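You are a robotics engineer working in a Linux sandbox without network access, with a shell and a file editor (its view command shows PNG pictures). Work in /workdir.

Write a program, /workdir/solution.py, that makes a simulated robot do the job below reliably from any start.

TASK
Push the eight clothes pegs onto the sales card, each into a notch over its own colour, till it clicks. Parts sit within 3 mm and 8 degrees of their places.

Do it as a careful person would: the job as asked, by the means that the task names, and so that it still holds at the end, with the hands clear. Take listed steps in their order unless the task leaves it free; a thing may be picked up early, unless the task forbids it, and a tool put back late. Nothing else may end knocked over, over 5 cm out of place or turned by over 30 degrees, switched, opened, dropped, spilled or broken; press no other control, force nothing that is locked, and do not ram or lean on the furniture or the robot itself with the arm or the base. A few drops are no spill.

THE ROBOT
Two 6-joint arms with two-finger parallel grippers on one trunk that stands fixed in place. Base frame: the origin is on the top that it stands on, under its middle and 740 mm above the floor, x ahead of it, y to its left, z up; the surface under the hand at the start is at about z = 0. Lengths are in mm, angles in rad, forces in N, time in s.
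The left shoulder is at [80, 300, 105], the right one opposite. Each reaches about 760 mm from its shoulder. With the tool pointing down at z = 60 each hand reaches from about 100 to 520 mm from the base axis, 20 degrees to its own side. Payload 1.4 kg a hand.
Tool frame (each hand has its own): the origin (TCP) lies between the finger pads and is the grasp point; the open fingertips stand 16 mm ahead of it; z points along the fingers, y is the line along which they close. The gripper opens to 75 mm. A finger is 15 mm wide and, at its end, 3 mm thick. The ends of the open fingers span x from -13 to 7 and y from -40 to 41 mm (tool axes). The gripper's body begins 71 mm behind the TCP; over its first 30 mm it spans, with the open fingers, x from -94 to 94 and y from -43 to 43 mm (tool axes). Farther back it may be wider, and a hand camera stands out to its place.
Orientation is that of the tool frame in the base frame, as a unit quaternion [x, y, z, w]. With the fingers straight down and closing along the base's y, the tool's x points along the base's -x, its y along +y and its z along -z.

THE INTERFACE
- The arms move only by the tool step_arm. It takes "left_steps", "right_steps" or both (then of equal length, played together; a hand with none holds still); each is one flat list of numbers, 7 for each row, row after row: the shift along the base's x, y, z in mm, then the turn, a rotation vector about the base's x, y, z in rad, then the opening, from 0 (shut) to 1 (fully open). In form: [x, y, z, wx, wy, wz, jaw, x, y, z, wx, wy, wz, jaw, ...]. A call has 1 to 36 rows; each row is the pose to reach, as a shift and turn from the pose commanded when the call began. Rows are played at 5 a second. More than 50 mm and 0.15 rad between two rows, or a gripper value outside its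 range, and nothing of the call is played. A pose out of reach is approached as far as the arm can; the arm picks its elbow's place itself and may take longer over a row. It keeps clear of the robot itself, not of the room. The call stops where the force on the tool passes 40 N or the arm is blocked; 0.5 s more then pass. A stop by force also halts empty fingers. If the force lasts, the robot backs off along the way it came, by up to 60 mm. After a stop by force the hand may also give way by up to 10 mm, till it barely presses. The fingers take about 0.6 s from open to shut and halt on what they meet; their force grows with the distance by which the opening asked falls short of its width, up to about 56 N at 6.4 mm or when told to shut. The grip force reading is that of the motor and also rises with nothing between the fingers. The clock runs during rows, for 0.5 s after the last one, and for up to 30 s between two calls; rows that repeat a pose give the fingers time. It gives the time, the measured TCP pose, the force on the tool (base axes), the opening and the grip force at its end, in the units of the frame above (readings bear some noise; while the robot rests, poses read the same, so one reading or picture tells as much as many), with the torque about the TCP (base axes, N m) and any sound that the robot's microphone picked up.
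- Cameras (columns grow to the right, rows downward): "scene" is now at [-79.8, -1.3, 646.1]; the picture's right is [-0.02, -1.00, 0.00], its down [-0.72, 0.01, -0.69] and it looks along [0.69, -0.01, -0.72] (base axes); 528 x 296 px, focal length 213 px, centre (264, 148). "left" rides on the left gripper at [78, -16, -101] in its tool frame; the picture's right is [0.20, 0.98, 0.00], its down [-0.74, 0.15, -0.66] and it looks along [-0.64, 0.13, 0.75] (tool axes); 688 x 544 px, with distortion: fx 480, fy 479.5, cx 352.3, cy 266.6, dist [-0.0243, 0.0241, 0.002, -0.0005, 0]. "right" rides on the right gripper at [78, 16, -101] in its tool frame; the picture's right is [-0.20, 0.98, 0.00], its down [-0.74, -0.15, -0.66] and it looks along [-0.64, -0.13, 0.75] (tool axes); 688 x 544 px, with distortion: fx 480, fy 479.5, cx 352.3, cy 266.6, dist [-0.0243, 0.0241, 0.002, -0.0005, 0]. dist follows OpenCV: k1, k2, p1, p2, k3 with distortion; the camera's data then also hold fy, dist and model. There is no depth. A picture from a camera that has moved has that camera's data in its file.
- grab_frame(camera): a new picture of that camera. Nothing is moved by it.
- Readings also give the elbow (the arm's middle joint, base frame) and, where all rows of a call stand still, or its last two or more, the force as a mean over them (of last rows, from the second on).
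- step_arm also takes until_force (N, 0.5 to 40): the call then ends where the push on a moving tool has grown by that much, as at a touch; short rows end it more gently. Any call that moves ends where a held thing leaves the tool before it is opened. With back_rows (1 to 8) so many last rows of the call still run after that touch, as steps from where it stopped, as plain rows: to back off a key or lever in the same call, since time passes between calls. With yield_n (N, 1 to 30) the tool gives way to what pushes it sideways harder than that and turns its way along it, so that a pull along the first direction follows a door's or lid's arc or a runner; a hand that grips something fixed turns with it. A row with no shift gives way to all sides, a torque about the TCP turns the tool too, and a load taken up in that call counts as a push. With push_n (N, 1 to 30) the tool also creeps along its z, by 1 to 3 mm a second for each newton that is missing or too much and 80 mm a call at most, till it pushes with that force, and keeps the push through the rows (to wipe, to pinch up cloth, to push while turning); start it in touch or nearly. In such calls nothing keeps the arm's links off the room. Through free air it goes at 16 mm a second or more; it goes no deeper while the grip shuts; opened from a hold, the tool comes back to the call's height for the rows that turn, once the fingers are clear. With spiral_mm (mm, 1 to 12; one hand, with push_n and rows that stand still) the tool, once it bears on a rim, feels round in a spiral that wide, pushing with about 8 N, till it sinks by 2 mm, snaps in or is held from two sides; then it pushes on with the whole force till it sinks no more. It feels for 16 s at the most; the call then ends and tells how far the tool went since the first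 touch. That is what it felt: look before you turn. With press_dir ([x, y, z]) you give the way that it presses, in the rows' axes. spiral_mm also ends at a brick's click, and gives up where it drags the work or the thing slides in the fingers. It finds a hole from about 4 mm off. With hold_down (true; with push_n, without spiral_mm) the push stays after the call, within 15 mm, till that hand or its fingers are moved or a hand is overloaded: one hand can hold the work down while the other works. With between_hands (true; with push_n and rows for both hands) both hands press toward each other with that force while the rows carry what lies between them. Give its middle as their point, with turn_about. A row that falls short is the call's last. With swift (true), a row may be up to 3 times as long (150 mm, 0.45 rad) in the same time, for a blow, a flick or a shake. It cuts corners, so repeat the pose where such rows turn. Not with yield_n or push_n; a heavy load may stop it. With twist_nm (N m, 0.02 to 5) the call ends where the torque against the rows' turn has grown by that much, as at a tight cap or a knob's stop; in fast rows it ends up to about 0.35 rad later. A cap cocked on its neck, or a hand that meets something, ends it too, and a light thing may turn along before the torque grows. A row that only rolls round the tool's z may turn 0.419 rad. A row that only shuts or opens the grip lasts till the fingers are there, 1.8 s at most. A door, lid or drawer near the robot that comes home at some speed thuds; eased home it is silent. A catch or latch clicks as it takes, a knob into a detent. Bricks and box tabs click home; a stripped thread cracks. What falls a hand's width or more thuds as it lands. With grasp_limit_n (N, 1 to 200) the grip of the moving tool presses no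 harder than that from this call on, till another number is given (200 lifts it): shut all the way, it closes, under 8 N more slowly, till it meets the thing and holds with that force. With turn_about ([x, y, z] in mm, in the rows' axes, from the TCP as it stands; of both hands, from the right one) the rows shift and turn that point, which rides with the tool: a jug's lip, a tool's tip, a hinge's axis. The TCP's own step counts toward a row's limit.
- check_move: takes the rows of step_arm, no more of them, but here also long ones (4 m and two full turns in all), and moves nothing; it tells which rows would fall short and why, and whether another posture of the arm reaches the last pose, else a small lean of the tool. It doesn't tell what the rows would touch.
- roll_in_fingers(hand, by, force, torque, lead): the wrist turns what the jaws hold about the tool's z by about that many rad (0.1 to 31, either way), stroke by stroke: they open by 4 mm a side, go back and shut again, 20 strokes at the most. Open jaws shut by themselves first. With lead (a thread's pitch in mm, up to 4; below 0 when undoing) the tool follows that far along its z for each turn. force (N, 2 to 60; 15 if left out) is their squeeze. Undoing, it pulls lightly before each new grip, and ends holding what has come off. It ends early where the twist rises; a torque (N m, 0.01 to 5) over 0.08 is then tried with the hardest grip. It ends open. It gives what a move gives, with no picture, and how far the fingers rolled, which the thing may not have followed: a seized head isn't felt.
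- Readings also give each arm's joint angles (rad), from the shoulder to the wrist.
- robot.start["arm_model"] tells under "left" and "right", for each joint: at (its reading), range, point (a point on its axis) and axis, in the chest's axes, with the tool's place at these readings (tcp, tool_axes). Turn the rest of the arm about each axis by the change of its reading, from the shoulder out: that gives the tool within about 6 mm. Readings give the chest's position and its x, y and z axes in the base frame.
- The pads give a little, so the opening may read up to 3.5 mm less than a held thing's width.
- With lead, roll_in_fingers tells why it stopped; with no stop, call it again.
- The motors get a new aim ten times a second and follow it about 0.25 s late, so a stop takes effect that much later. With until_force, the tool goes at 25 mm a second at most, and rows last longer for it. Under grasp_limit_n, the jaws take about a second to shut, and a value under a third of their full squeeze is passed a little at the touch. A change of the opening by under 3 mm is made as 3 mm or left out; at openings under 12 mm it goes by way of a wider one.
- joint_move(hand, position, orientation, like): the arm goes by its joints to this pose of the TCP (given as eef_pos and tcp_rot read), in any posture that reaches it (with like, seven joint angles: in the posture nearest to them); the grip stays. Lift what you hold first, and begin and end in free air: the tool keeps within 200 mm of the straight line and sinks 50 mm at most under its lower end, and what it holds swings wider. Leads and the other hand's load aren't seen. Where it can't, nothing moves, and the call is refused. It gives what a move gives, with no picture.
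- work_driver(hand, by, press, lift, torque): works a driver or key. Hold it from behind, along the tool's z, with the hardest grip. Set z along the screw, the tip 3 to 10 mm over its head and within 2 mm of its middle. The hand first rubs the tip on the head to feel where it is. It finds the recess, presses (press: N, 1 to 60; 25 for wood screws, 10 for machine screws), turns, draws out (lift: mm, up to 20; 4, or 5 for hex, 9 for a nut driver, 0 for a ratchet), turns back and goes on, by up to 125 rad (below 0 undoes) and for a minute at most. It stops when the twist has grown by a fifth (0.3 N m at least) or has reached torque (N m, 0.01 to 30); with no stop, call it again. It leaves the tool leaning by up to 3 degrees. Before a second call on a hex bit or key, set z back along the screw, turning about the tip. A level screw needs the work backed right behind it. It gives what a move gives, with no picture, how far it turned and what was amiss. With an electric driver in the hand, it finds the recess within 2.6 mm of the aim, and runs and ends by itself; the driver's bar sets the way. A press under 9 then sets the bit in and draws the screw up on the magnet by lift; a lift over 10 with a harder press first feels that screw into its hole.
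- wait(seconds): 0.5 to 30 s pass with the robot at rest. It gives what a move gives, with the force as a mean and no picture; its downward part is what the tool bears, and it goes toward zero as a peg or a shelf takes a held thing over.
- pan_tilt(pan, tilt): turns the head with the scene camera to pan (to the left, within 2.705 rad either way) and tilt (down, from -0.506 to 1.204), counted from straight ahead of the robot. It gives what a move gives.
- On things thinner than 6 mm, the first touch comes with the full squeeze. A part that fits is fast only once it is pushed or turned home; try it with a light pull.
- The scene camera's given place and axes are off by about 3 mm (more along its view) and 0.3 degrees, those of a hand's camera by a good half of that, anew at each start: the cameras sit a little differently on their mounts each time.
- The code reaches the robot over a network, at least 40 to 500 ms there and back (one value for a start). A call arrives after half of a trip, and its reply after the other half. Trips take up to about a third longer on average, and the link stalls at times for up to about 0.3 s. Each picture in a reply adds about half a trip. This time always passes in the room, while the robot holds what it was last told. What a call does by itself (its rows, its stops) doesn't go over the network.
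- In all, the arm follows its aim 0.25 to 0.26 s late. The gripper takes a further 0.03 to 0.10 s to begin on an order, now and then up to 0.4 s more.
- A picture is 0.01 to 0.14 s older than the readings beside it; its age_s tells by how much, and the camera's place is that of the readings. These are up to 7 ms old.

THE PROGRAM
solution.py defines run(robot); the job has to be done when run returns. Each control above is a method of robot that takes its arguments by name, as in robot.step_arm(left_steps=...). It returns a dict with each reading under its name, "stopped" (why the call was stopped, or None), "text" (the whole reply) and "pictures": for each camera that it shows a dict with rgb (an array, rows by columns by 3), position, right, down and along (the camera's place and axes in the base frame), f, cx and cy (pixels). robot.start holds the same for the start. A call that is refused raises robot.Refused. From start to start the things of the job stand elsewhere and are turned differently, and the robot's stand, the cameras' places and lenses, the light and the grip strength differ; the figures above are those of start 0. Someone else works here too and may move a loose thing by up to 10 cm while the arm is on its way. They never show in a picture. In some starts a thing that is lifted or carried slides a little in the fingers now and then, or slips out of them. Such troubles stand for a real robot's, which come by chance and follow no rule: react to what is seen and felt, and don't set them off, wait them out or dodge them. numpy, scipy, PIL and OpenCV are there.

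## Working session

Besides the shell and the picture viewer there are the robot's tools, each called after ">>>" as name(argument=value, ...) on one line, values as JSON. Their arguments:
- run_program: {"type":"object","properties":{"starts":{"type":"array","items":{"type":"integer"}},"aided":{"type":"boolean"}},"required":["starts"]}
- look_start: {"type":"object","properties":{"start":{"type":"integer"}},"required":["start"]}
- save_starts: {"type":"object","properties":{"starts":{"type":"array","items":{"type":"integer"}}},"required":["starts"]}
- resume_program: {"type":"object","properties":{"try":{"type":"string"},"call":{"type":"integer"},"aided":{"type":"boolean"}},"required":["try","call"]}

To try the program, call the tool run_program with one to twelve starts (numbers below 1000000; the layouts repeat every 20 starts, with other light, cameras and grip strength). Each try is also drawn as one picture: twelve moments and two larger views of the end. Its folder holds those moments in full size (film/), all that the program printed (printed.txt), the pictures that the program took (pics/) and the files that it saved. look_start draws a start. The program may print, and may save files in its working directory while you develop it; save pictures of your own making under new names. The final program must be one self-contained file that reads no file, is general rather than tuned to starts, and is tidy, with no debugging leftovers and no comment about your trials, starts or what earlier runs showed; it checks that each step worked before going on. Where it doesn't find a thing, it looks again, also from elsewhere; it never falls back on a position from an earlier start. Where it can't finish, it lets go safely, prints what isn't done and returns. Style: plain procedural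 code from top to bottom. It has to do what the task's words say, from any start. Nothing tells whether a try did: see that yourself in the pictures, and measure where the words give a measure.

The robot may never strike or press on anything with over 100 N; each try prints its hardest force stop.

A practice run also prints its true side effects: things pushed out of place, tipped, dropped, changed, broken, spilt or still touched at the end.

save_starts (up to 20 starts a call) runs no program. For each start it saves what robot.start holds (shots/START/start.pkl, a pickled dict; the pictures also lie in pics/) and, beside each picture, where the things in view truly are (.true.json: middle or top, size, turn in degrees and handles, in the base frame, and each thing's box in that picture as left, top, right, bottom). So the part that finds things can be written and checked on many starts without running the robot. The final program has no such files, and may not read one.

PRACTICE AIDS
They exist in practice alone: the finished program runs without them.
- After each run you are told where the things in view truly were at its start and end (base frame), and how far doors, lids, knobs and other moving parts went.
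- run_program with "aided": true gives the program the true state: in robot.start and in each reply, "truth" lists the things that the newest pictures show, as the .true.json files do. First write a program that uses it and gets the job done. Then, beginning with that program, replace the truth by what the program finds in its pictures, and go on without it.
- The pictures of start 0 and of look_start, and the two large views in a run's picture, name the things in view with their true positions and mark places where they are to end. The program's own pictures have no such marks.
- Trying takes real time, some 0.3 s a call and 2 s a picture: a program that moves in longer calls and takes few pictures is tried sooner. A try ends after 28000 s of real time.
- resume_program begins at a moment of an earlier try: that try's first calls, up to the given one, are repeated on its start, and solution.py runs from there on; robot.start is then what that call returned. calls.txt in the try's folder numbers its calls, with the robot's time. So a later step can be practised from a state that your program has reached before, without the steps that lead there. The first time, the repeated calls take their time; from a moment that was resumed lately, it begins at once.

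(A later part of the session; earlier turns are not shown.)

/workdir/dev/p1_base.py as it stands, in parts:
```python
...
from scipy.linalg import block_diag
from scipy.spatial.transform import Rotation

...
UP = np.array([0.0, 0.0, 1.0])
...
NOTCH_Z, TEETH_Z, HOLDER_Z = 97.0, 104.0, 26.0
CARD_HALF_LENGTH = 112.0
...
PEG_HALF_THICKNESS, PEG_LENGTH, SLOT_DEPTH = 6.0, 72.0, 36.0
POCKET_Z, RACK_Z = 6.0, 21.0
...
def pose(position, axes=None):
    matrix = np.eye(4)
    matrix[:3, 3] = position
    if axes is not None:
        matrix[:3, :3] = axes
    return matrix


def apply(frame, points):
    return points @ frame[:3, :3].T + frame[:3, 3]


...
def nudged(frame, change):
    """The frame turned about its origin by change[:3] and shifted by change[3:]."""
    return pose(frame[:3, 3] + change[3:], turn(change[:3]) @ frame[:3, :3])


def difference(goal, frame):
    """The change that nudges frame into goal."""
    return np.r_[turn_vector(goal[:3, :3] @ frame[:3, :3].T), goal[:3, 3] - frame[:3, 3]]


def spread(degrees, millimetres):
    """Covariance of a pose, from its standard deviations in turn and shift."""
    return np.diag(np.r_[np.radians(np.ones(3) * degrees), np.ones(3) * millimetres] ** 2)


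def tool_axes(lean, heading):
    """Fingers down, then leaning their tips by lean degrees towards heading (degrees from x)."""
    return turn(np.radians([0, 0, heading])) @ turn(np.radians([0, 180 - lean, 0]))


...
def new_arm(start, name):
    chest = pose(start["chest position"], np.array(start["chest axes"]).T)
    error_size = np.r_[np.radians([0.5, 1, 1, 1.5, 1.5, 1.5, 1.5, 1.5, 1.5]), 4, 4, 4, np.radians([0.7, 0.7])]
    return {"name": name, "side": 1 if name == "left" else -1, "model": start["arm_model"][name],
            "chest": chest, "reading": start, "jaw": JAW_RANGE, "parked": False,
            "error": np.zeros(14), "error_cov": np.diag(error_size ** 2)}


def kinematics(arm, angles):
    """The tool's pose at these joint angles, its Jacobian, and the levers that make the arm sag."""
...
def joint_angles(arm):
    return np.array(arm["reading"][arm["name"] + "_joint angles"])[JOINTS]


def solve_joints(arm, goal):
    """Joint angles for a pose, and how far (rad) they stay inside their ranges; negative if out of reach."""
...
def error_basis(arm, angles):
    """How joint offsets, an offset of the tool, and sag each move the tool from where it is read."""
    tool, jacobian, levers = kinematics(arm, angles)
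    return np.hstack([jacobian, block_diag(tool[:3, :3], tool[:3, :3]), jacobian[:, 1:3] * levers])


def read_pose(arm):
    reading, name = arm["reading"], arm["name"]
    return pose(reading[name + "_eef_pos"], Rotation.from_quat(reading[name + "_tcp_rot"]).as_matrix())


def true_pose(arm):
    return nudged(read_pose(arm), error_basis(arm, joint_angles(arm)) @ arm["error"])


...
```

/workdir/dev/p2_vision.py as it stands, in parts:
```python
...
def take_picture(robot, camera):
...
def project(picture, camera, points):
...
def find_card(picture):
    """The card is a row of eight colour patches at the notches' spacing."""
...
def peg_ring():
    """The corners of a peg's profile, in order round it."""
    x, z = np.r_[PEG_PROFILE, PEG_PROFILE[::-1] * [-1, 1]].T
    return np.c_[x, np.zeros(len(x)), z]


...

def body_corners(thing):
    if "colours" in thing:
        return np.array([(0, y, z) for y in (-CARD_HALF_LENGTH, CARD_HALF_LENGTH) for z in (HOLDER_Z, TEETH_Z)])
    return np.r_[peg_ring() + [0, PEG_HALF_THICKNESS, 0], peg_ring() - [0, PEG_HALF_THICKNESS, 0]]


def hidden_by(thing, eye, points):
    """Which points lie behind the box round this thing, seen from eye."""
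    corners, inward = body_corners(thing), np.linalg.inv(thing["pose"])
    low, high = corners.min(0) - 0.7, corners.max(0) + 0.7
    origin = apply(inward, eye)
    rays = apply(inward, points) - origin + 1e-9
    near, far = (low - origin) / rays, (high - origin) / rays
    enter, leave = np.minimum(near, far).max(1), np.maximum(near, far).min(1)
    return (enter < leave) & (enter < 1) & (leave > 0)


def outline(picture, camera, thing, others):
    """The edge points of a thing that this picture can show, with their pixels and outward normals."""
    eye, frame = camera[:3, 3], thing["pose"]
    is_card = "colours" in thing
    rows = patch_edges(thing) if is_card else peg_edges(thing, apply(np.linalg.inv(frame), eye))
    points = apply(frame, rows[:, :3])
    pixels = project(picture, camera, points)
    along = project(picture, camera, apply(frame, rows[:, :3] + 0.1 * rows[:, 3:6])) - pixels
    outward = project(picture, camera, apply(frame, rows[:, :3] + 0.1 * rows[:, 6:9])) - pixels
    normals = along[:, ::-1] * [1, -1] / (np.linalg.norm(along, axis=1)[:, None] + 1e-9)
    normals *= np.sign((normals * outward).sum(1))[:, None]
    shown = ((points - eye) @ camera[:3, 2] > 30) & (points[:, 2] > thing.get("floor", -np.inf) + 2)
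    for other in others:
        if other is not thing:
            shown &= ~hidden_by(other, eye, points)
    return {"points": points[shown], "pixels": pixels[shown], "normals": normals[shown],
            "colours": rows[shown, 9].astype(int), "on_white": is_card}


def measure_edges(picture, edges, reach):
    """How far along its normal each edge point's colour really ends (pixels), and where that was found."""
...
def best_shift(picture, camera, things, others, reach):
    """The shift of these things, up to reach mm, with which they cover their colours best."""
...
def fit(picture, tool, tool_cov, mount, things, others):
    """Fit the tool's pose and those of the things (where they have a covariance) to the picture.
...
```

View /tmp/g.png

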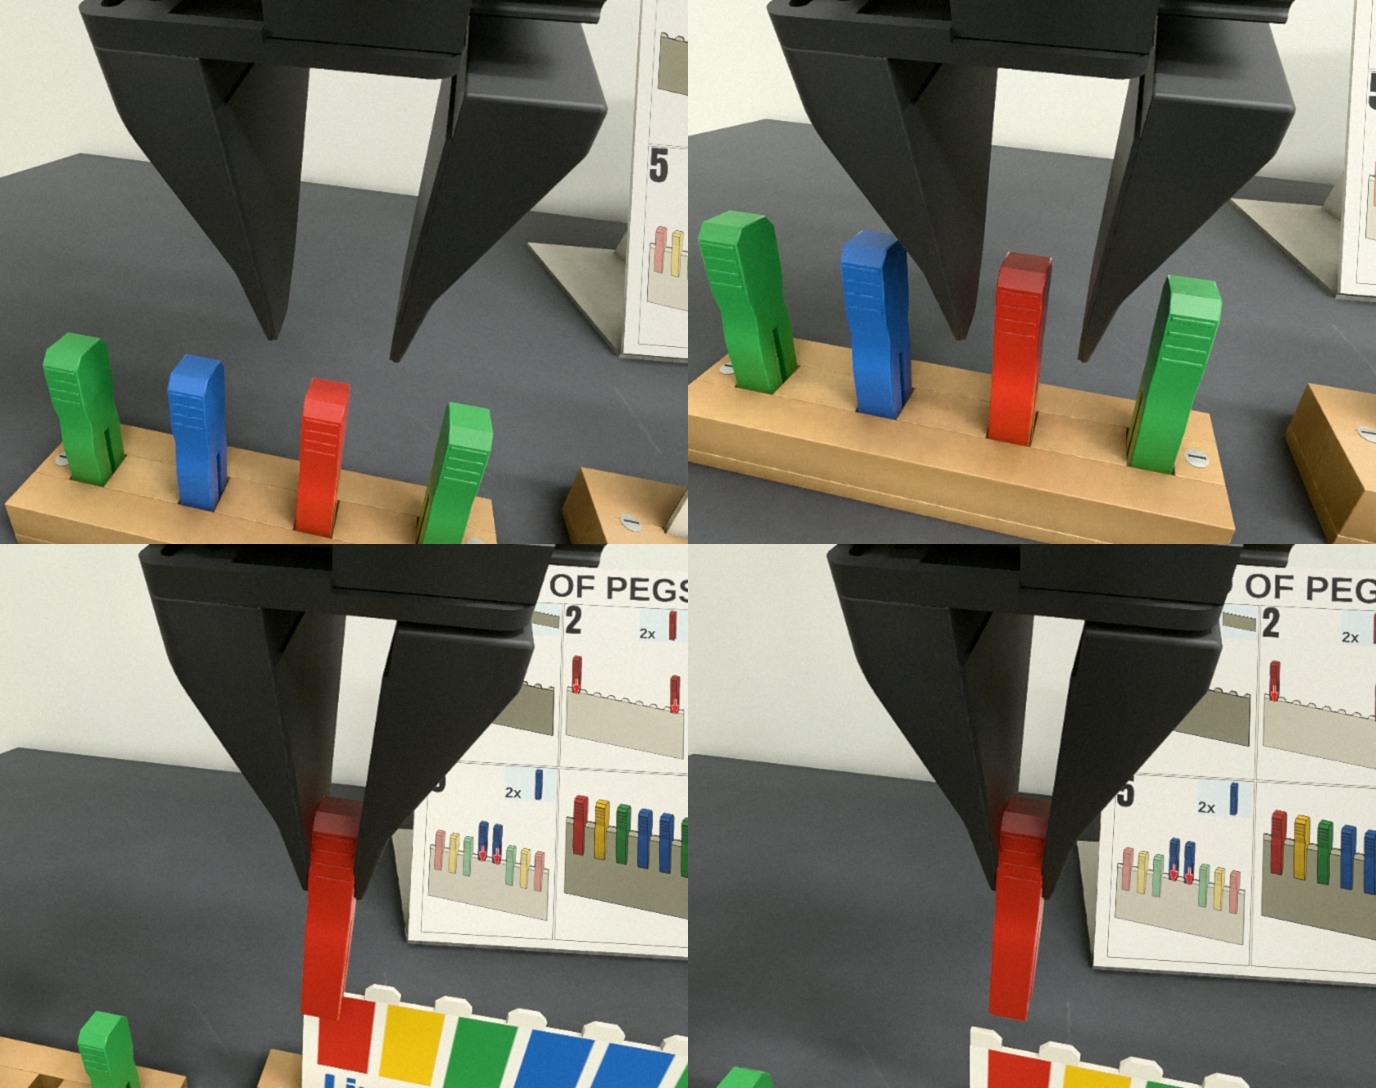

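```bash
cd /workdir && cat > dev/t_finger.py <<'EOF'
import pickle
exec(open('/workdir/dev/p1_base.py').read()+open('/workdir/dev/p2_vision.py').read())
from scipy.spatial import ConvexHull
class R:
    def __init__(s,d): s.d=d
    def grab_frame(s,camera): return s.d
l=pickle.load(open('runs/005_start0/log.pkl','rb'))
l6=pickle.load(open('runs/006_start0/log.pkl','rb'))
tiles=[]
for c,r,g in (l[0],l[6],l6[0],l6[15]):
    p=take_picture(R(g),c)
    arm={'name':c,'reading':r}
    mount=np.linalg.inv(read_pose(arm))@p['pose']
    w=r[c+'_grip_width']/2
    im=np.clip((p['rgb']/255.)**0.6*255,0,255).astype(np.uint8).copy()
    for s in (-1,1):
        cs=np.array([(x,s*(w+y),z) for z,xs,t in ((16,(-4,4),3),(-8,(-9,9),10),(-71,(-22,22),40)) for x in xs for y in (0,t)])
        px=project(p,mount,cs)
        for k in range(3):
            cv2.polylines(im,[np.int32(px[k*4:k*4+4][[0,1,3,2]])],True,(255,0,255),1)
        cv2.polylines(im,[cv2.convexHull(np.int32(px))],True,(0,255,255),1)
    tiles.append(np.rot90(im,2))
cv2.imwrite('/tmp/g.png',np.vstack([np.hstack(tiles[:2]),np.hstack(tiles[2:])])[...,::-1])
EOF
python3 dev/t_finger.py
```

```text
(no output)
```

View /tmp/g.png

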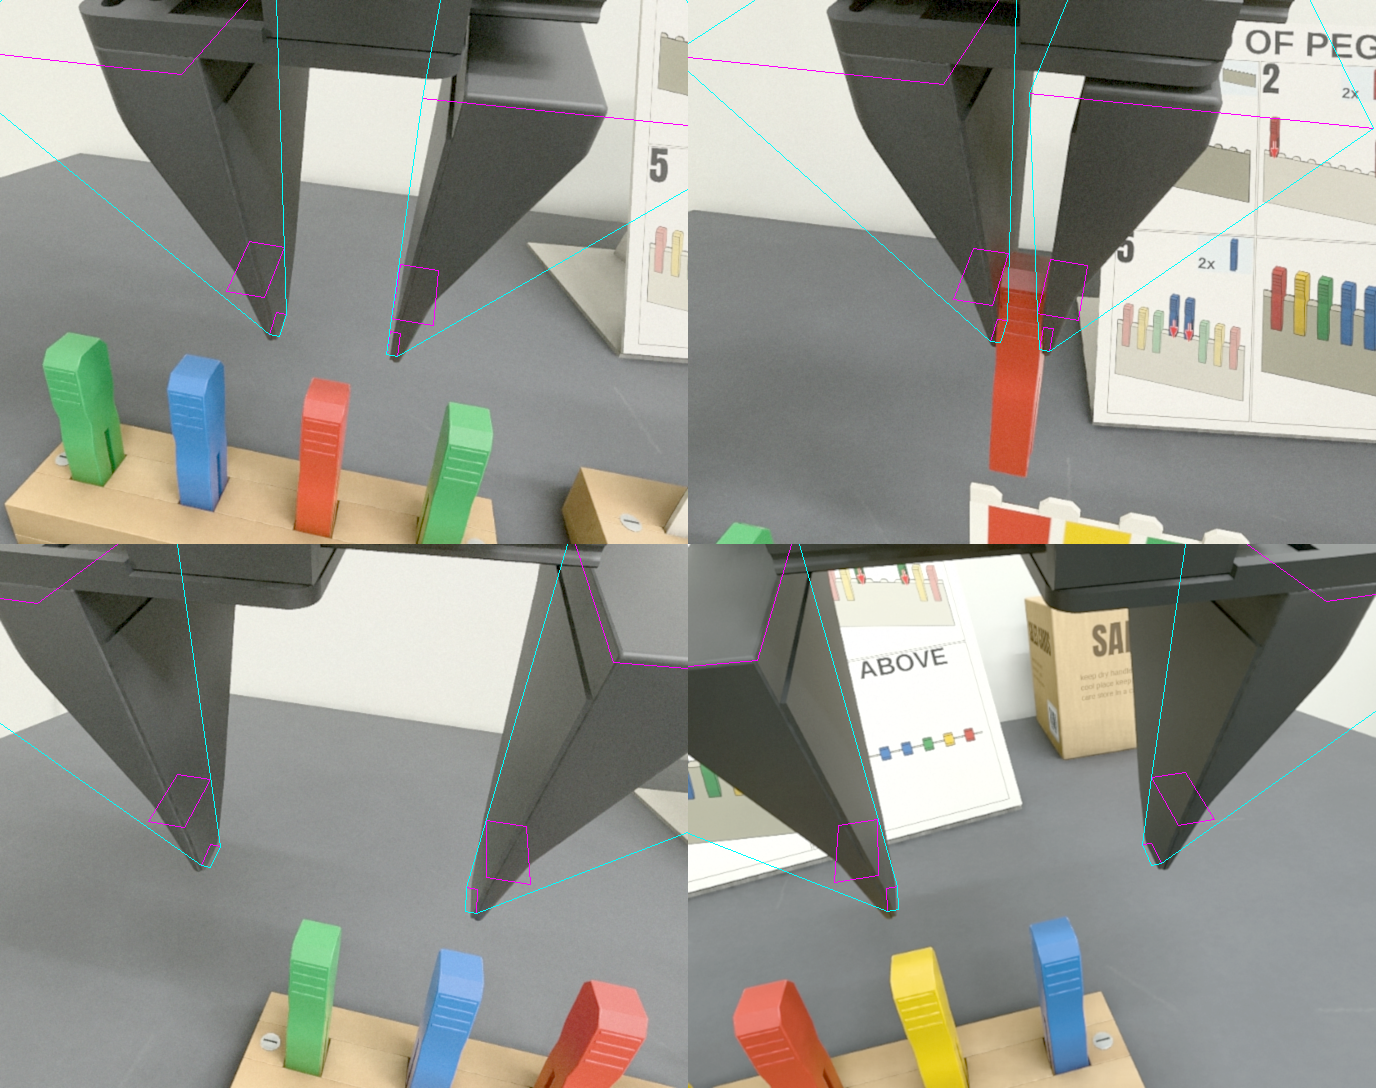

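```bash
cd /workdir && python3 - <<'EOF'
import re
s=open('dev/p2_vision.py').read()
a=s.index('def body_corners'); b=s.index('def outline')
s=s[:a]+'''def body_corners(thing):
    if "corners" in thing:
        return thing["corners"]
    if "colours" in thing:
        return np.array(list(itertools.product((-1, 1), (-CARD_HALF_LENGTH, CARD_HALF_LENGTH), (HOLDER_Z, TEETH_Z))))
    return np.r_[peg_ring() + [0, PEG_HALF_THICKNESS, 0], peg_ring() - [0, PEG_HALF_THICKNESS, 0]]


def fingers(arm, tool):
    """The two fingers as wedges, for what they hide."""
    inner = arm["reading"][arm["name"] + "_grip_width"] / 2
    sections = ((18, (-5, 5), 4), (-60, (-28, 22), 26))
    return [{"pose": tool, "corners": np.array([(x, side * (inner + y), z) for z, xs, thickness in sections
                                                for x in xs for y in (0.7, thickness)])} for side in (-1, 1)]


def hidden_by(thing, eye, points):
    """Which points lie behind the hull of this thing, seen from eye."""
    planes = ConvexHull(apply(thing["pose"], body_corners(thing))).equations
    outside = planes[:, :3] @ eye + planes[:, 3] - 0.7
    closing = (points - eye) @ planes[:, :3].T + 1e-9
    crossing = -outside / closing
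    enter = np.where(closing < 0, crossing, 0).max(1)
    leave = np.where(closing > 0, crossing, 1).min(1)
    return enter < np.minimum(leave, 1)


'''+s[b:]
open('dev/p2_vision.py','w').write(s)
s=open('dev/p1_base.py').read()
s=s.replace("from scipy.spatial.transform import Rotation","from scipy.spatial import ConvexHull\nfrom scipy.spatial.transform import Rotation")
s=s.replace('''    error_size = np.r_[np.radians([0.5, 1, 1, 1.5, 1.5, 1.5, 1.5, 1.5, 1.5]), 4, 4, 4, np.radians([0.7, 0.7])]''',
'''    error_size = np.r_[np.radians([0.5, 1, 1, 1.5, 1.5, 1.5, 1.5, 1.5, 1.5]), 4, 4, 4, np.radians([0.7] * 3), 5, 5]''')
s=s.replace('"error": np.zeros(14)','"held": None, "error": np.zeros(len(error_size))')
s=s.replace('''    """How joint offsets, an offset of the tool, and sag each move the tool from where it is read."""
    tool, jacobian, levers = kinematics(arm, angles)
    return np.hstack([jacobian, block_diag(tool[:3, :3], tool[:3, :3]), jacobian[:, 1:3] * levers])''',
'''    """How offsets of the joints and the tool, sag, and a misjudged card each move the tool from its reading."""
    tool, jacobian, levers = kinematics(arm, angles)
    return np.c_[jacobian, block_diag(tool[:3, :3], tool[:3, :3]), jacobian[:, 1:3] * levers,
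                 np.r_[UP, np.cross(UP, tool[:3, 3])], np.eye(6)[:, 3:5]]''')
open('dev/p1_base.py','w').write(s)
EOF
cat > dev/p3_look.py <<'EOF'
def fits_well(thing):
    fitting, in_view = thing["seen"]
    return fitting >= 20 and fitting >= 0.45 * in_view


def look(picture, arm, things, scene, reach):
    """Fit these things in a picture from the hand; where they fit, learn from it where the hand truly is."""
    tool, basis = true_pose(arm), error_basis(arm, joint_angles(arm))
    mount = np.linalg.inv(read_pose(arm)) @ picture["pose"]
    arm["error_cov"][6:12, 6:12] += spread(0.25, 0.7)
    cov = basis @ arm["error_cov"] @ basis.T
    picture["guess"] = np.r_[0, 0, 0, -best_shift(picture, tool @ mount, things, scene, reach)]
    hand = nudged(tool, picture["guess"])
    in_hand = fingers(arm, hand) + ([dict(arm["held"], pose=hand @ arm["held"]["pose"])] if arm["held"] else [])
    before = [thing["pose"] for thing in things]
    change, cov_after = fit(picture, tool, cov, mount, things, scene + in_hand)
    if not any(fits_well(thing) for thing in things):
        for thing, old in zip(things, before):
            thing["pose"] = old
        return False
    gain = arm["error_cov"] @ basis.T @ np.linalg.inv(cov)
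    arm["error"] = arm["error"] + gain @ change
    arm["error_cov"] += gain @ (cov_after - cov) @ gain.T
    return True


EOF
cat > dev/overlay.py <<'EOF'
def overlay(picture, camera, things, others):
    im=np.asarray(picture['rgb']).copy()
    for t in things:
        e=outline(picture,camera,t,others)
        if not len(e['pixels']): continue
        off,found=measure_edges(picture,e,3)
        for p,o,f in zip(e['pixels'],off,found):
            c=(255,255,255) if f and abs(o)<1.5 else (255,0,255)
            cv2.circle(im,(int(round(p[0])),int(round(p[1]))),1,c,-1)
    return np.ascontiguousarray(np.rot90(im,2))
EOF
cat > dev/t_look.py <<'EOF'
import pickle,json,time,sys
exec(''.join(open(f'/workdir/dev/{n}.py').read() for n in ('p1_base','p2_vision','p3_look','overlay')))
np.set_printoptions(precision=1,suppress=True,linewidth=220)
class R:
    def __init__(s,d): s.d=d
    def grab_frame(s,camera): return s.d
tiles=[]
for s in (0,3,6):
    d=pickle.load(open(f'/workdir/shots/{s}/start.pkl','rb'))
    l=pickle.load(open(f'runs/006_start{s}/log.pkl','rb'))
    c=[t for t in json.load(open(f'/workdir/shots/{s}/pics/000_scene.true.json'))['things'] if t['name']=='sales card'][0]['centre']
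    card=find_card(take_picture(R(d),'scene'))
    rng=np.random.default_rng(s)
    pegs=[{"colour":k,"pose":card['pose']@pose([-21+rng.normal()*2+3,y+rng.normal()*2,6]),"cov":spread((0.7,0.7,2),(4,3,0.3)),"floor":RACK_Z} for k,y in zip((2,3,0,2,1,0,1,3),(318,276,234,192,-192,-234,-276,-318))]
    for h,base in (('left',0),('right',15)):
        arm=new_arm(d,h)
        for i in (4,0,1,2,3,5,6,7,8,9):
            cam,r,g=l[base+i]
            arm['reading']=r
            p=take_picture(R(g),cam)
            things=[card] if i>=4 else pegs[:4] if h=='left' else pegs[4:]
            t0=time.time();b=true_pose(arm)
            ok=look(p,arm,things,[card]+pegs,20)
            ch=difference(true_pose(arm),b)
            print(s,h,i,ok,[t['seen'] for t in things],np.degrees(ch[:3]),ch[3:],round(time.time()-t0,2), [apply(np.linalg.inv(card['pose']),t['pose'][:3,3])[:2] for t in things if t is not card])
            if s==0 and i in (1,4):
                tiles.append(overlay(p,true_pose(arm)@np.linalg.inv(read_pose(arm))@p['pose'],things,[card]+pegs+fingers(arm,true_pose(arm))))
cv2.imwrite('/tmp/g.png',np.vstack([np.hstack(tiles[:2]),np.hstack(tiles[2:])])[...,::-1])
EOF
python3 dev/t_look.py | sed 's/array//g'
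```

```text
0 left 4 True [(160, 162)] [2.4 1.4 1.6] [ 5.6 13.3 -7.1] 0.08 []
0 left 0 True [(64, 68), (48, 63), (53, 54), (0, 6)] [-2.  -1.  -0.2] [ 4.8 -4.5  2.6] 0.12 [([-19.6, 319.9]), ([-19.2, 277.4]), ([-19.2, 234.8]), ([-15.4, 193.9])]
0 left 1 True [(66, 68), (62, 67), (70, 74), (52, 62)] [-0.  -0.1  0. ] [ 0.3  0.3 -0.3] 0.12 [([-19.1, 319.9]), ([-18.7, 277.5]), ([-18.8, 234.6]), ([-18.6, 192. ])]
0 left 2 True [(30, 31), (67, 67), (68, 69), (64, 67)] [-0.   0.  -0.1] [ 0.2 -0.1  0.3] 0.12 [([-19.5, 319.6]), ([-19.3, 277.5]), ([-19.4, 234.8]), ([-19.1, 192.5])]
0 left 3 True [(67, 67), (61, 67), (71, 74), (54, 65)] [ 0.1  0.  -0. ] [-0.8 -0.2 -0.5] 0.12 [([-18.3, 320.3]), ([-17.8, 277.7]), ([-17.9, 234.8]), ([-17.4, 192.4])]
0 left 5 True [(107, 111)] [ 0.  -0.1 -0.2] [-0.4 -0.6  0.6] 0.06 []
0 left 6 True [(192, 193)] [ 0.1 -0.   0.2] [1.  0.7 0.1] 0.06 []
0 left 7 True [(243, 243)] [-0.  0. -0.] [-0.3  0.2 -0.9] 0.05 []
0 left 8 True [(308, 310)] [-0.1 -0.  -0. ] [0.2 0.3 0.3] 0.06 []
0 left 9 True [(276, 279)] [ 0.  -0.  -0.2] [-1.3 -1.   0.5] 0.06 []
0 right 4 True [(189, 194)] [ 0.2  2.6 -1.6] [ 1.2  0.7 -4.9] 0.05 []
0 right 0 True [(0, 5), (51, 55), (63, 64), (46, 67)] [ 1.5 -0.4  0.1] [-0.   4.   1.7] 0.11 [([ -19.4, -194.5]), ([ -20.1, -234.9]), ([ -20.2, -277.7]), ([ -20.3, -320.6])]
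0 right 1 True [(59, 63), (65, 74), (67, 68), (64, 67)] [ 0.1 -0.3  0. ] [-0.  -0.  -0.4] 0.11 [([ -19.7, -192.9]), ([ -20. , -235.3]), ([ -20. , -277.8]), ([ -20. , -320.6])]
0 right 2 True [(64, 68), (63, 68), (52, 67), (30, 30)] [-0.  0.  0.] [-0.2  0.2  0.6] 0.11 [([ -19.1, -193.1]), ([ -19.6, -235.6]), ([ -19.5, -278.2]), ([ -19.4, -321.1])]
0 right 3 True [(64, 65), (68, 74), (66, 67), (64, 67)] [-0.  0.  0.] [-0.1  0.2 -0.5] 0.1 [([ -18.7, -193.4]), ([ -19.3, -236. ]), ([ -19.1, -278.4]), ([ -19.3, -321.2])]
0 right 5 True [(132, 136)] [ 0.  -0.   0.3] [-0.1  0.4  0. ] 0.05 []
0 right 6 True [(216, 218)] [-0.   0.  -0.3] [ 1.4 -1.2  0.4] 0.05 []
0 right 7 True [(268, 274)] [-0.   0.2  0. ] [-0.3 -0.  -0.7] 0.05 []
0 right 8 True [(320, 320)] [ 0.  0. -0.] [ 0.4 -0.5  0.5] 0.06 []
0 right 9 True [(292, 292)] [-0.  -0.1  0.2] [-1.5  1.2  0.1] 0.06 []
3 left 4 True [(164, 168)] [ 2.6 -0.8 -1.1] [ 8.5  5.8 -1.8] 0.08 []
3 left 0 True [(61, 67), (50, 63), (56, 57), (0, 0)] [-1.  -0.1 -0.1] [ 0.2 -3.3  1. ] 0.13 [([-16.7, 318. ]), ([-16.7, 275. ]), ([-16.6, 232.4]), ([-22. , 191.5])]
3 left 1 True [(67, 67), (63, 67), (66, 67), (53, 61)] [-0.  -0.1 -0. ] [-0.2 -0.   0.1] 0.14 [([-17.9, 318.2]), ([-17.8, 275.7]), ([-17.7, 232.8]), ([-17.8, 190.5])]
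3 left 2 True [(18, 20), (66, 67), (67, 67), (64, 68)] [-0.1 -0.  -0.1] [ 0.1 -0.2  0.3] 0.14 [([-18.1, 318.4]), ([-18.1, 276. ]), ([-18.1, 233.3]), ([-18. , 190.9])]
3 left 3 True [(65, 67), (62, 67), (66, 68), (50, 62)] [ 0. -0.  0.] [-0.4 -0.  -0.1] 0.13 [([-17.6, 318.7]), ([-17.5, 275.9]), ([-17.3, 233.3]), ([-17.2, 190.8])]
3 left 5 True [(113, 118)] [ 0.1 -0.1 -0.1] [-0.6 -0.4 -0.3] 0.07 []
3 left 6 True [(203, 207)] [-0.1  0.   0.1] [1.5 1.2 0.1] 0.07 []
3 left 7 True [(267, 272)] [-0.   0.1  0. ] [-0.  -0.6 -0.8] 0.07 []
3 left 8 True [(307, 310)] [-0.1  0.  -0. ] [ 0.2 -0.   0.8] 0.06 []
3 left 9 True [(263, 265)] [-0.  -0.1 -0.2] [-1.4 -0.9  0.4] 0.07 []
3 right 4 True [(182, 184)] [ 0.9 -0.5  0.9] [4.  5.4 1.5] 0.06 []
3 right 0 True [(0, 0), (47, 49), (58, 59), (63, 67)] [ 0.2 -0.5  0.1] [ 1.2 -1.3  1.2] 0.13 [([ -19.7, -185.4]), ([ -18.7, -234.2]), ([ -19. , -276.8]), ([ -19.1, -320.1])]
3 right 1 True [(59, 59), (66, 67), (61, 67), (63, 67)] [ 0.1 -0.  -0. ] [-0.2  0.3 -0.1] 0.13 [([ -18.5, -190.6]), ([ -18.7, -233.3]), ([ -18.8, -275.8]), ([ -18.9, -318.4])]
3 right 2 True [(67, 67), (64, 67), (52, 67), (27, 28)] [ 0.  -0.1  0. ] [-0.1  0.3  0.6] 0.14 [([ -18.4, -191.3]), ([ -18.6, -234. ]), ([ -18.8, -276.3]), ([ -19. , -318.5])]
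3 right 3 True [(60, 61), (68, 74), (64, 67), (64, 67)] [-0.  0. -0.] [ 0.2  0.1 -0.5] 0.13 [([ -18.6, -191.3]), ([ -19.1, -234. ]), ([ -19.1, -276.3]), ([ -19.2, -318.9])]
3 right 5 True [(135, 137)] [-0.  -0.1  0.3] [-0.9  0.4 -0.4] 0.06 []
3 right 6 True [(221, 225)] [ 0.   0.  -0.3] [ 1.  -0.9 -0.1] 0.06 []
3 right 7 True [(277, 278)] [-0.   0.1  0. ] [ 0.  -0.3 -0.2] 0.06 []
3 right 8 True [(316, 320)] [0.1 0.  0. ] [0.  0.2 0.2] 0.06 []
3 right 9 True [(277, 283)] [-0.  -0.1  0.2] [-1.3  1.   0.6] 0.07 []
6 left 4 True [(197, 199)] [ 0.1  0.3 -0.3] [ 1.9  0.1 -0.4] 0.07 []
6 left 0 True [(64, 67), (51, 65), (57, 57), (5, 7)] [-0.7 -0.3 -0.1] [0.4 0.5 2.8] 0.14 [([-17.7, 321.3]), ([-18. , 278.3]), ([-17.7, 235.8]), ([-17.7, 193.7])]
6 left 1 True [(67, 68), (65, 68), (66, 67), (55, 64)] [-0.  -0.1  0. ] [-0.   0.4 -0. ] 0.13 [([-18. , 320.7]), ([-18.1, 277.8]), ([-17.8, 234.9]), ([-17.9, 192.6])]
6 left 2 True [(24, 26), (68, 68), (67, 67), (65, 68)] [-0.   0.  -0.1] [ 0.1 -0.1  0.3] 0.14 [([-18.1, 320.5]), ([-18.3, 277.9]), ([-18.1, 235.3]), ([-18., 193.])]
6 left 3 True [(67, 68), (67, 68), (69, 73), (52, 64)] [ 0. -0. -0.] [-0.5 -0.4 -0.4] 0.13 [([-17.4, 321.4]), ([-17.4, 278.5]), ([-17.2, 235.6]), ([-16.9, 193.5])]
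6 left 5 True [(142, 144)] [ 0.1 -0.1 -0.2] [-0.6 -0.4  0.4] 0.06 []
6 left 6 True [(221, 222)] [0.  0.  0.3] [2.1 1.1 0.5] 0.06 []
6 left 7 True [(291, 293)] [ 0.   0.1 -0. ] [-0.4 -0.  -0.7] 0.06 []
6 left 8 True [(319, 320)] [0. 0. 0.] [ 0.8 -0.2  0.3] 0.06 []
6 left 9 True [(284, 288)] [-0.  -0.  -0.2] [-1.6 -1.2  0.3] 0.06 []
6 right 4 True [(172, 176)] [ 0.4  0.1 -1.4] [ 5.2 -2.8 -0.2] 0.06 []
6 right 0 True [(0, 0), (52, 54), (62, 62), (49, 67)] [ 1.5 -1.1  0.1] [3.9 3.  1.6] 0.14 [([ -17.4, -190.9]), ([ -19.5, -233.3]), ([ -19.6, -275.8]), ([ -19.6, -319.2])]
6 right 1 True [(58, 59), (63, 74), (53, 67), (66, 67)] [-0.  -0.  -0.1] [ 0.4  0.  -0.5] 0.14 [([ -19.4, -191. ]), ([ -19.7, -233.5]), ([ -19.6, -275.6]), ([ -19.6, -318.2])]
6 right 2 True [(67, 67), (68, 68), (52, 67), (31, 35)] [-0. -0.  0.] [-0.2  0.4  0.5] 0.13 [([ -19. , -191.4]), ([ -19.3, -234. ]), ([ -19.3, -276.4]), ([ -18.9, -319.2])]
6 right 3 True [(60, 60), (67, 74), (61, 67), (66, 67)] [-0.  -0.  -0.1] [ 0.2 -0.3 -0.3] 0.13 [([ -19. , -191.2]), ([ -19.6, -233.8]), ([ -19.5, -276. ]), ([ -19.6, -318.5])]
6 right 5 True [(121, 124)] [ 0.  -0.1  0.3] [-0.7  0.4 -0.1] 0.06 []
6 right 6 True [(220, 220)] [-0.1  0.  -0.3] [ 0.6 -1.1  0.1] 0.06 []
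6 right 7 True [(258, 262)] [0. 0. 0.] [ 0.1  0.4 -0.6] 0.06 []
6 right 8 True [(316, 320)] [0. 0. 0.] [-0.  -0.2 -0.1] 0.05 []
6 right 9 True [(272, 281)] [-0.  -0.1  0.2] [-1.1  0.7  0.6] 0.06 []
```

```bash
cd /workdir && cat > dev/t_reach.py <<'EOF'
import pickle,json,time,sys
exec(''.join(open(f'/workdir/dev/{n}.py').read() for n in ('p1_base',)))
d=pickle.load(open(f'/workdir/shots/0/start.pkl','rb'))
arms=[new_arm(d,h) for h in ('left','right')]
P=dict(zip((318,276,234,192,-192,-234,-276,-318),(2,3,0,2,1,0,1,3)))
N=[0,1,2,3,3,2,1,0]
def path(py,ny,kind):
    if kind=='front': return [(-20,py,6),(-20,py,42),(-45,py,42),(-45,(py+ny)/2,77),(-45,ny,112),(0,ny,112),(0,ny,58)]
    return [(-20,py,6),(-20,py,88),(-32,(py+ny)/2,100),(-45,ny,112),(0,ny,112),(0,ny,58)]
for cx,cy in ((210,-100),(260,50),(260,0),(260,-50),(260,-100),(310,0),(310,-50),(310,-100),(310,-150)):
    print(cx,cy)
    for n,ny in enumerate(NOTCH_Y):
        o=[]
        for py,k in P.items():
            if k!=N[n]: continue
            for arm in arms:
                if abs(cy+py-arm['side']*300)>330: continue
                for kind in ('front','over'):
                  for mode,gs in (('A',[(l,0) for l in (22,26,30)]),('B',[(l,-90*arm['side']) for l in (27,33)])):
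                    best=max((min(solve_joints(arm,pose(np.array(p)+[cx,cy,65],tool_axes(*g)))[1] for p in path(py,ny,kind)),g[0]) for g in gs)
                    if best[0]>0.02:o.append(f"{arm['name'][0]}{py}{kind[0]}{mode}{best[1]}:{best[0]:.2f}")
        print('  ',n,' '.join(o))
EOF
time python3 dev/t_reach.py
```

```text
210 -100
   0 l234fA30:0.12 l234fB33:0.57 l234oA30:0.12 l234oB33:0.42 r-234fA30:0.13 r-234oA30:0.13
   1 r-192fA30:0.14 r-192oA30:0.14 r-276fA30:0.14 r-276oA30:0.14
   2 l318fA30:0.04 l318fB27:0.25 l318oA30:0.04 l318oB27:0.12 l192fA30:0.04 l192fB33:0.58 l192oA30:0.04 l192oB33:0.53
   3 l276fB33:0.43 l276oB33:0.27 r-318fA30:0.15 r-318oA30:0.15
   4 l276fB33:0.43 l276oB33:0.27 r-318fA30:0.14 r-318oA30:0.14
   5 l318fB27:0.25 l318oB27:0.12 l192fB33:0.51 l192oB33:0.51
   6 r-192fA30:0.11 r-192oA30:0.11 r-276fA30:0.11 r-276oA30:0.11
   7 l234fB33:0.34 l234oB33:0.34 r-234fA30:0.10 r-234oA30:0.10
260 50
   0 l234fA30:0.28 l234fB27:0.12 l234oA30:0.28 r-234fB33:0.42 r-234oB33:0.27
   1 r-192fB33:0.48 r-192oB33:0.40 r-276fB27:0.29 r-276oB27:0.14
   2 l318fA30:0.27 l318oA30:0.27 l192fA30:0.27 l192fB27:0.24 l192oA30:0.27 l192oB27:0.10
   3 l276fA30:0.26 l276fB27:0.04 l276oA30:0.26 r-318fA30:0.10 r-318fB27:0.16 r-318oA30:0.10 r-318oB27:0.03
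   4 l276fA30:0.24 l276fB27:0.04 l276oA30:0.24 r-318fA30:0.15 r-318fB27:0.16 r-318oA30:0.15 r-318oB27:0.03
   5 l318fA30:0.22 l318oA30:0.22 l192fA30:0.22 l192fB27:0.24 l192oA30:0.22 l192oB27:0.10
   6 r-192fA30:0.23 r-192fB33:0.51 r-192oA30:0.23 r-192oB33:0.40 r-276fA30:0.23 r-276fB27:0.29 r-276oA30:0.23 r-276oB27:0.14
   7 l234fA30:0.14 l234fB27:0.12 l234oA30:0.14 r-234fA30:0.25 r-234fB33:0.43 r-234oA30:0.25 r-234oB33:0.27
260 0
   0 l234fA30:0.27 l234fB27:0.26 l234oA30:0.27 l234oB27:0.12 r-234fB27:0.26 r-234oB27:0.12
   1 r-192fA30:0.09 r-192fB33:0.40 r-192oA30:0.09 r-192oB33:0.24 r-276fA30:0.09 r-276fB27:0.14 r-276oA30:0.09
   2 l318fA30:0.24 l318fB27:0.05 l318oA30:0.24 l192fA30:0.24 l192fB33:0.40 l192oA30:0.24 l192oB33:0.24
   3 l276fA30:0.22 l276fB27:0.14 l276oA30:0.22 r-318fA30:0.19 r-318fB27:0.05 r-318oA30:0.19
   4 l276fA30:0.19 l276fB27:0.14 l276oA30:0.19 r-318fA30:0.22 r-318fB27:0.05 r-318oA30:0.22
   5 l318fA30:0.14 l318fB27:0.05 l318oA30:0.14 l192fA30:0.14 l192fB33:0.40 l192oA30:0.14 l192oB33:0.24
   6 r-192fA30:0.26 r-192fB33:0.40 r-192oA30:0.26 r-192oB33:0.24 r-276fA30:0.26 r-276fB27:0.14 r-276oA30:0.26
   7 l234fB27:0.26 l234oB27:0.12 r-234fA30:0.27 r-234fB27:0.26 r-234oA30:0.27 r-234oB27:0.12
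260 -50
   0 l234fA30:0.25 l234fB33:0.43 l234oA30:0.25 l234oB33:0.27 r-234fA30:0.14 r-234fB27:0.12 r-234oA30:0.14
   1 r-192fA30:0.18 r-192fB27:0.24 r-192oA30:0.18 r-192oB27:0.10 r-276fA30:0.18 r-276fB27:0.04 r-276oA30:0.18
   2 l318fA30:0.19 l318fB27:0.16 l318oA30:0.19 l318oB27:0.03 l192fA30:0.19 l192fB33:0.53 l192oA30:0.19 l192oB33:0.40
   3 l276fA30:0.15 l276fB27:0.29 l276oA30:0.15 l276oB27:0.14 r-318fA30:0.24 r-318oA30:0.24
   4 l276fA30:0.10 l276fB27:0.29 l276oA30:0.10 l276oB27:0.14 r-318fA30:0.26 r-318oA30:0.26
   5 l318fB27:0.16 l318oB27:0.03 l192fB33:0.51 l192oB33:0.40
   6 r-192fA30:0.27 r-192fB27:0.24 r-192oA30:0.27 r-192oB27:0.10 r-276fA30:0.27 r-276fB27:0.04 r-276oA30:0.27
   7 l234fB33:0.42 l234oB33:0.27 r-234fA30:0.28 r-234fB27:0.12 r-234oA30:0.28
260 -100
   0 l234fA30:0.20 l234fB33:0.53 l234oA30:0.20 l234oB33:0.42 r-234fA30:0.21 r-234oA30:0.21
   1 r-192fA30:0.24 r-192fB27:0.10 r-192oA30:0.24 r-276fA30:0.24 r-276oA30:0.24
   2 l318fA30:0.11 l318fB27:0.31 l318oA30:0.11 l318oB27:0.16 l192fA30:0.11 l192fB33:0.53 l192oA30:0.11 l192oB33:0.51
   3 l276fA30:0.03 l276fB33:0.46 l276oA30:0.03 l276oB33:0.29 r-318fA30:0.27 r-318oA30:0.27
   4 l276fB33:0.46 l276oB33:0.29 r-318fA30:0.27 r-318oA30:0.27
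   5 l318fB33:0.30 l318oB27:0.16 l192fB33:0.43 l192oB33:0.43
   6 r-192fA30:0.28 r-192fB27:0.10 r-192oA30:0.28 r-276fA30:0.28 r-276oA30:0.28
   7 r-234fA30:0.28 r-234oA30:0.28
310 0
   0 l234fA30:0.36 l234fB33:0.31 l234oA30:0.36 l234oB27:0.15 r-234fB33:0.31 r-234oB27:0.15
   1 r-192fA30:0.12 r-192fB33:0.43 r-192oA30:0.12 r-192oB33:0.26 r-276fA30:0.12 r-276fB27:0.22 r-276oA30:0.12 r-276oB27:0.06
   2 l318fA30:0.32 l318fB27:0.14 l318oA30:0.32 l192fA30:0.32 l192fB33:0.43 l192oA30:0.32 l192oB33:0.26
   3 l276fA30:0.29 l276fB27:0.22 l276oA30:0.29 l276oB27:0.06 r-318fA30:0.25 r-318fB27:0.14 r-318oA30:0.25
   4 l276fA30:0.25 l276fB27:0.22 l276oA30:0.25 l276oB27:0.06 r-318fA30:0.29 r-318fB27:0.14 r-318oA30:0.29
   5 l318fA30:0.19 l318fB27:0.14 l318oA30:0.19 l192fA30:0.19 l192fB33:0.43 l192oA30:0.19 l192oB33:0.26
   6 r-192fA30:0.34 r-192fB33:0.40 r-192oA30:0.34 r-192oB33:0.26 r-276fA30:0.34 r-276fB27:0.22 r-276oA30:0.34 r-276oB27:0.06
   7 l234fB33:0.31 l234oB27:0.15 r-234fA30:0.36 r-234fB33:0.31 r-234oA30:0.36 r-234oB27:0.15
310 -50
   0 l234fA30:0.32 l234fB33:0.43 l234oA30:0.32 l234oB33:0.28 r-234fA30:0.19 r-234fB27:0.21 r-234oA30:0.19 r-234oB27:0.05
   1 r-192fA30:0.24 r-192fB27:0.30 r-192oA30:0.24 r-192oB27:0.14 r-276fA30:0.24 r-276fB27:0.12 r-276oA30:0.24
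   2 l318fA30:0.25 l318fB27:0.24 l318oA30:0.25 l318oB27:0.08 l192fA30:0.25 l192fB33:0.46 l192oA30:0.25 l192oB33:0.38
   3 l276fA30:0.20 l276fB33:0.33 l276oA30:0.20 l276oB27:0.17 r-318fA30:0.32 r-318oA30:0.32
   4 l276fA30:0.14 l276fB33:0.33 l276oA30:0.14 l276oB27:0.17 r-318fA30:0.34 r-318oA30:0.34
   5 l318fB27:0.23 l318oB27:0.08 l192fB33:0.42 l192oB33:0.38
   6 r-192fA30:0.38 r-192fB33:0.28 r-192oA30:0.38 r-192oB27:0.14 r-276fA30:0.38 r-276fB27:0.12 r-276oA30:0.38
   7 l234fB33:0.27 l234oB33:0.27 r-234fA30:0.39 r-234fB27:0.21 r-234oA30:0.39 r-234oB27:0.05
310 -100
   0 l234fA30:0.26 l234fB33:0.46 l234oA30:0.26 l234oB33:0.40 r-234fA30:0.28 r-234fB27:0.11 r-234oA30:0.28
   1 r-192fA30:0.31 r-192fB27:0.19 r-192oA30:0.31 r-192oB27:0.03 r-276fA30:0.31 r-276oA30:0.31
   2 l318fA30:0.15 l318fB33:0.35 l318oA30:0.15 l318oB27:0.19 l192fA30:0.15 l192fB33:0.45 l192oA30:0.15 l192oB33:0.45
   3 l276fA30:0.03 l276fB33:0.42 l276oA30:0.03 l276oB33:0.30 r-318fA30:0.36 r-318oA30:0.36
   4 l276fB33:0.38 l276oB33:0.30 r-318fA30:0.38 r-318oA30:0.38
   5 l318fB33:0.29 l318oB33:0.19 l192fB33:0.29 l192oB33:0.29
   6 r-192fA30:0.40 r-192fB27:0.19 r-192oA30:0.40 r-192oB27:0.03 r-276fA30:0.40 r-276oA30:0.40
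   7 r-234fA30:0.40 r-234fB27:0.11 r-234oA30:0.40
310 -150
   0 l234fA30:0.16 l234fB33:0.45 l234oA30:0.16 l234oB33:0.45 r-234fA30:0.33 r-234oA30:0.33
   1 r-192fA30:0.36 r-192fB27:0.08 r-192oA30:0.36 r-276fA30:0.36 r-276oA30:0.36
   2 l318fB33:0.39 l318oB33:0.32 l192fB33:0.39 l192oB33:0.39
   3 l276fB33:0.31 l276oB33:0.31 r-318fA30:0.39 r-318oA30:0.39
   4 r-318fA30:0.40 r-318oA30:0.40
   5 
   6 r-192fA30:0.41 r-192fB27:0.07 r-192oA30:0.41 r-276fA30:0.41 r-276oA30:0.41
   7 r-234fA30:0.42 r-234oA30:0.42
real	0m14.863s
user	0m15.014s
sys	0m0.040s
```

```bash
cd /workdir && python3 - <<'EOF'
import pickle,numpy as np
for s in range(20):
    d=pickle.load(open(f'shots/{s}/start.pkl','rb'))
    print(s,d['left_eef_pos'],d['right_eef_pos'],d['head pan, tilt'],d['left_tcp_rot'],d['right_tcp_rot'])
EOF
```

```text
0 [397.8, 296.4, 109.1] [397.6, -296.9, 117.3] [-0.016, 0.81] [0.0, 1.0, -0.002, -0.011] [-0.001, 1.0, 0.002, -0.019]
1 [396.1, 296.5, 110.1] [397.5, -296.5, 117.2] [0.147, 1.162] [0.0, 1.0, -0.002, -0.015] [-0.002, 1.0, 0.002, -0.017]
2 [397.6, 296.9, 105.8] [304.8, -297.0, 123.5] [-0.368, 0.976] [-0.001, 1.0, -0.002, -0.012] [0.0, 1.0, 0.002, -0.016]
3 [397.1, 296.9, 109.4] [396.7, -296.4, 117.6] [-0.281, 0.829] [-0.001, 1.0, -0.002, -0.012] [-0.001, 1.0, 0.002, -0.021]
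4 [395.8, 296.6, 109.5] [397.6, -296.8, 117.3] [-0.003, 0.771] [0.0, 1.0, -0.003, -0.015] [0.0, 1.0, 0.002, -0.018]
5 [397.7, 296.7, 99.8] [397.2, -296.5, 117.3] [0.045, 0.88] [0.001, 1.0, -0.002, -0.012] [0.001, 1.0, 0.002, -0.019]
6 [396.7, 296.5, 109.6] [396.7, -296.1, 117.6] [-0.293, 1.114] [0.001, 1.0, -0.002, -0.014] [-0.001, 1.0, 0.003, -0.02]
7 [305.4, 297.2, 125.4] [396.5, -296.8, 118.6] [0.113, 1.082] [0.0, 1.0, -0.002, -0.01] [0.001, 1.0, 0.002, -0.02]
8 [398.4, 296.4, 109.5] [397.8, -296.6, 117.5] [-0.271, 0.827] [0.0, 1.0, -0.003, -0.01] [0.003, 1.0, 0.002, -0.017]
9 [396.6, 297.3, 109.2] [272.4, -462.4, 116.0] [-0.202, 1.077] [-0.001, 1.0, -0.001, -0.014] [0.002, 1.0, -0.003, -0.004]
10 [396.3, 296.3, 110.0] [397.5, -296.4, 118.1] [-0.175, 1.014] [-0.001, 1.0, -0.003, -0.014] [0.001, 1.0, 0.002, -0.018]
11 [396.9, 297.0, 110.0] [396.9, -296.5, 117.9] [-0.028, 1.005] [0.0, 1.0, -0.001, -0.012] [-0.004, 1.0, 0.002, -0.02]
12 [394.4, 296.4, 110.2] [397.0, -296.8, 115.6] [-0.169, 1.012] [-0.001, 1.0, -0.003, -0.017] [0.001, 1.0, 0.002, -0.02]
13 [396.6, 296.9, 109.5] [396.4, -296.4, 117.6] [0.066, 0.873] [-0.001, 1.0, -0.001, -0.013] [0.0, 1.0, 0.003, -0.02]
14 [393.7, 296.5, 113.3] [395.0, -296.9, 120.9] [-0.229, 1.045] [0.0, 1.0, -0.003, -0.019] [0.001, 1.0, 0.002, -0.023]
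15 [397.5, 296.5, 109.6] [396.2, -296.0, 117.8] [-0.12, 1.03] [0.0, 1.0, -0.002, -0.011] [-0.002, 1.0, 0.003, -0.021]
16 [396.9, 296.3, 115.7] [396.8, -296.7, 124.2] [0.126, 0.904] [0.0, 1.0, -0.003, -0.012] [-0.001, 1.0, 0.003, -0.018]
17 [397.1, 296.7, 109.7] [396.9, -296.8, 117.6] [-0.051, 0.948] [0.0, 1.0, -0.003, -0.013] [-0.008, 1.0, 0.003, -0.021]
18 [396.7, 296.7, 101.7] [397.6, -296.7, 118.5] [0.042, 1.201] [0.0, 1.0, -0.002, -0.013] [0.001, 1.0, 0.002, -0.014]
19 [398.2, 296.1, 108.6] [397.0, -296.8, 117.2] [-0.276, 1.133] [0.0, 1.0, -0.003, -0.01] [0.001, 1.0, 0.002, -0.02]
```

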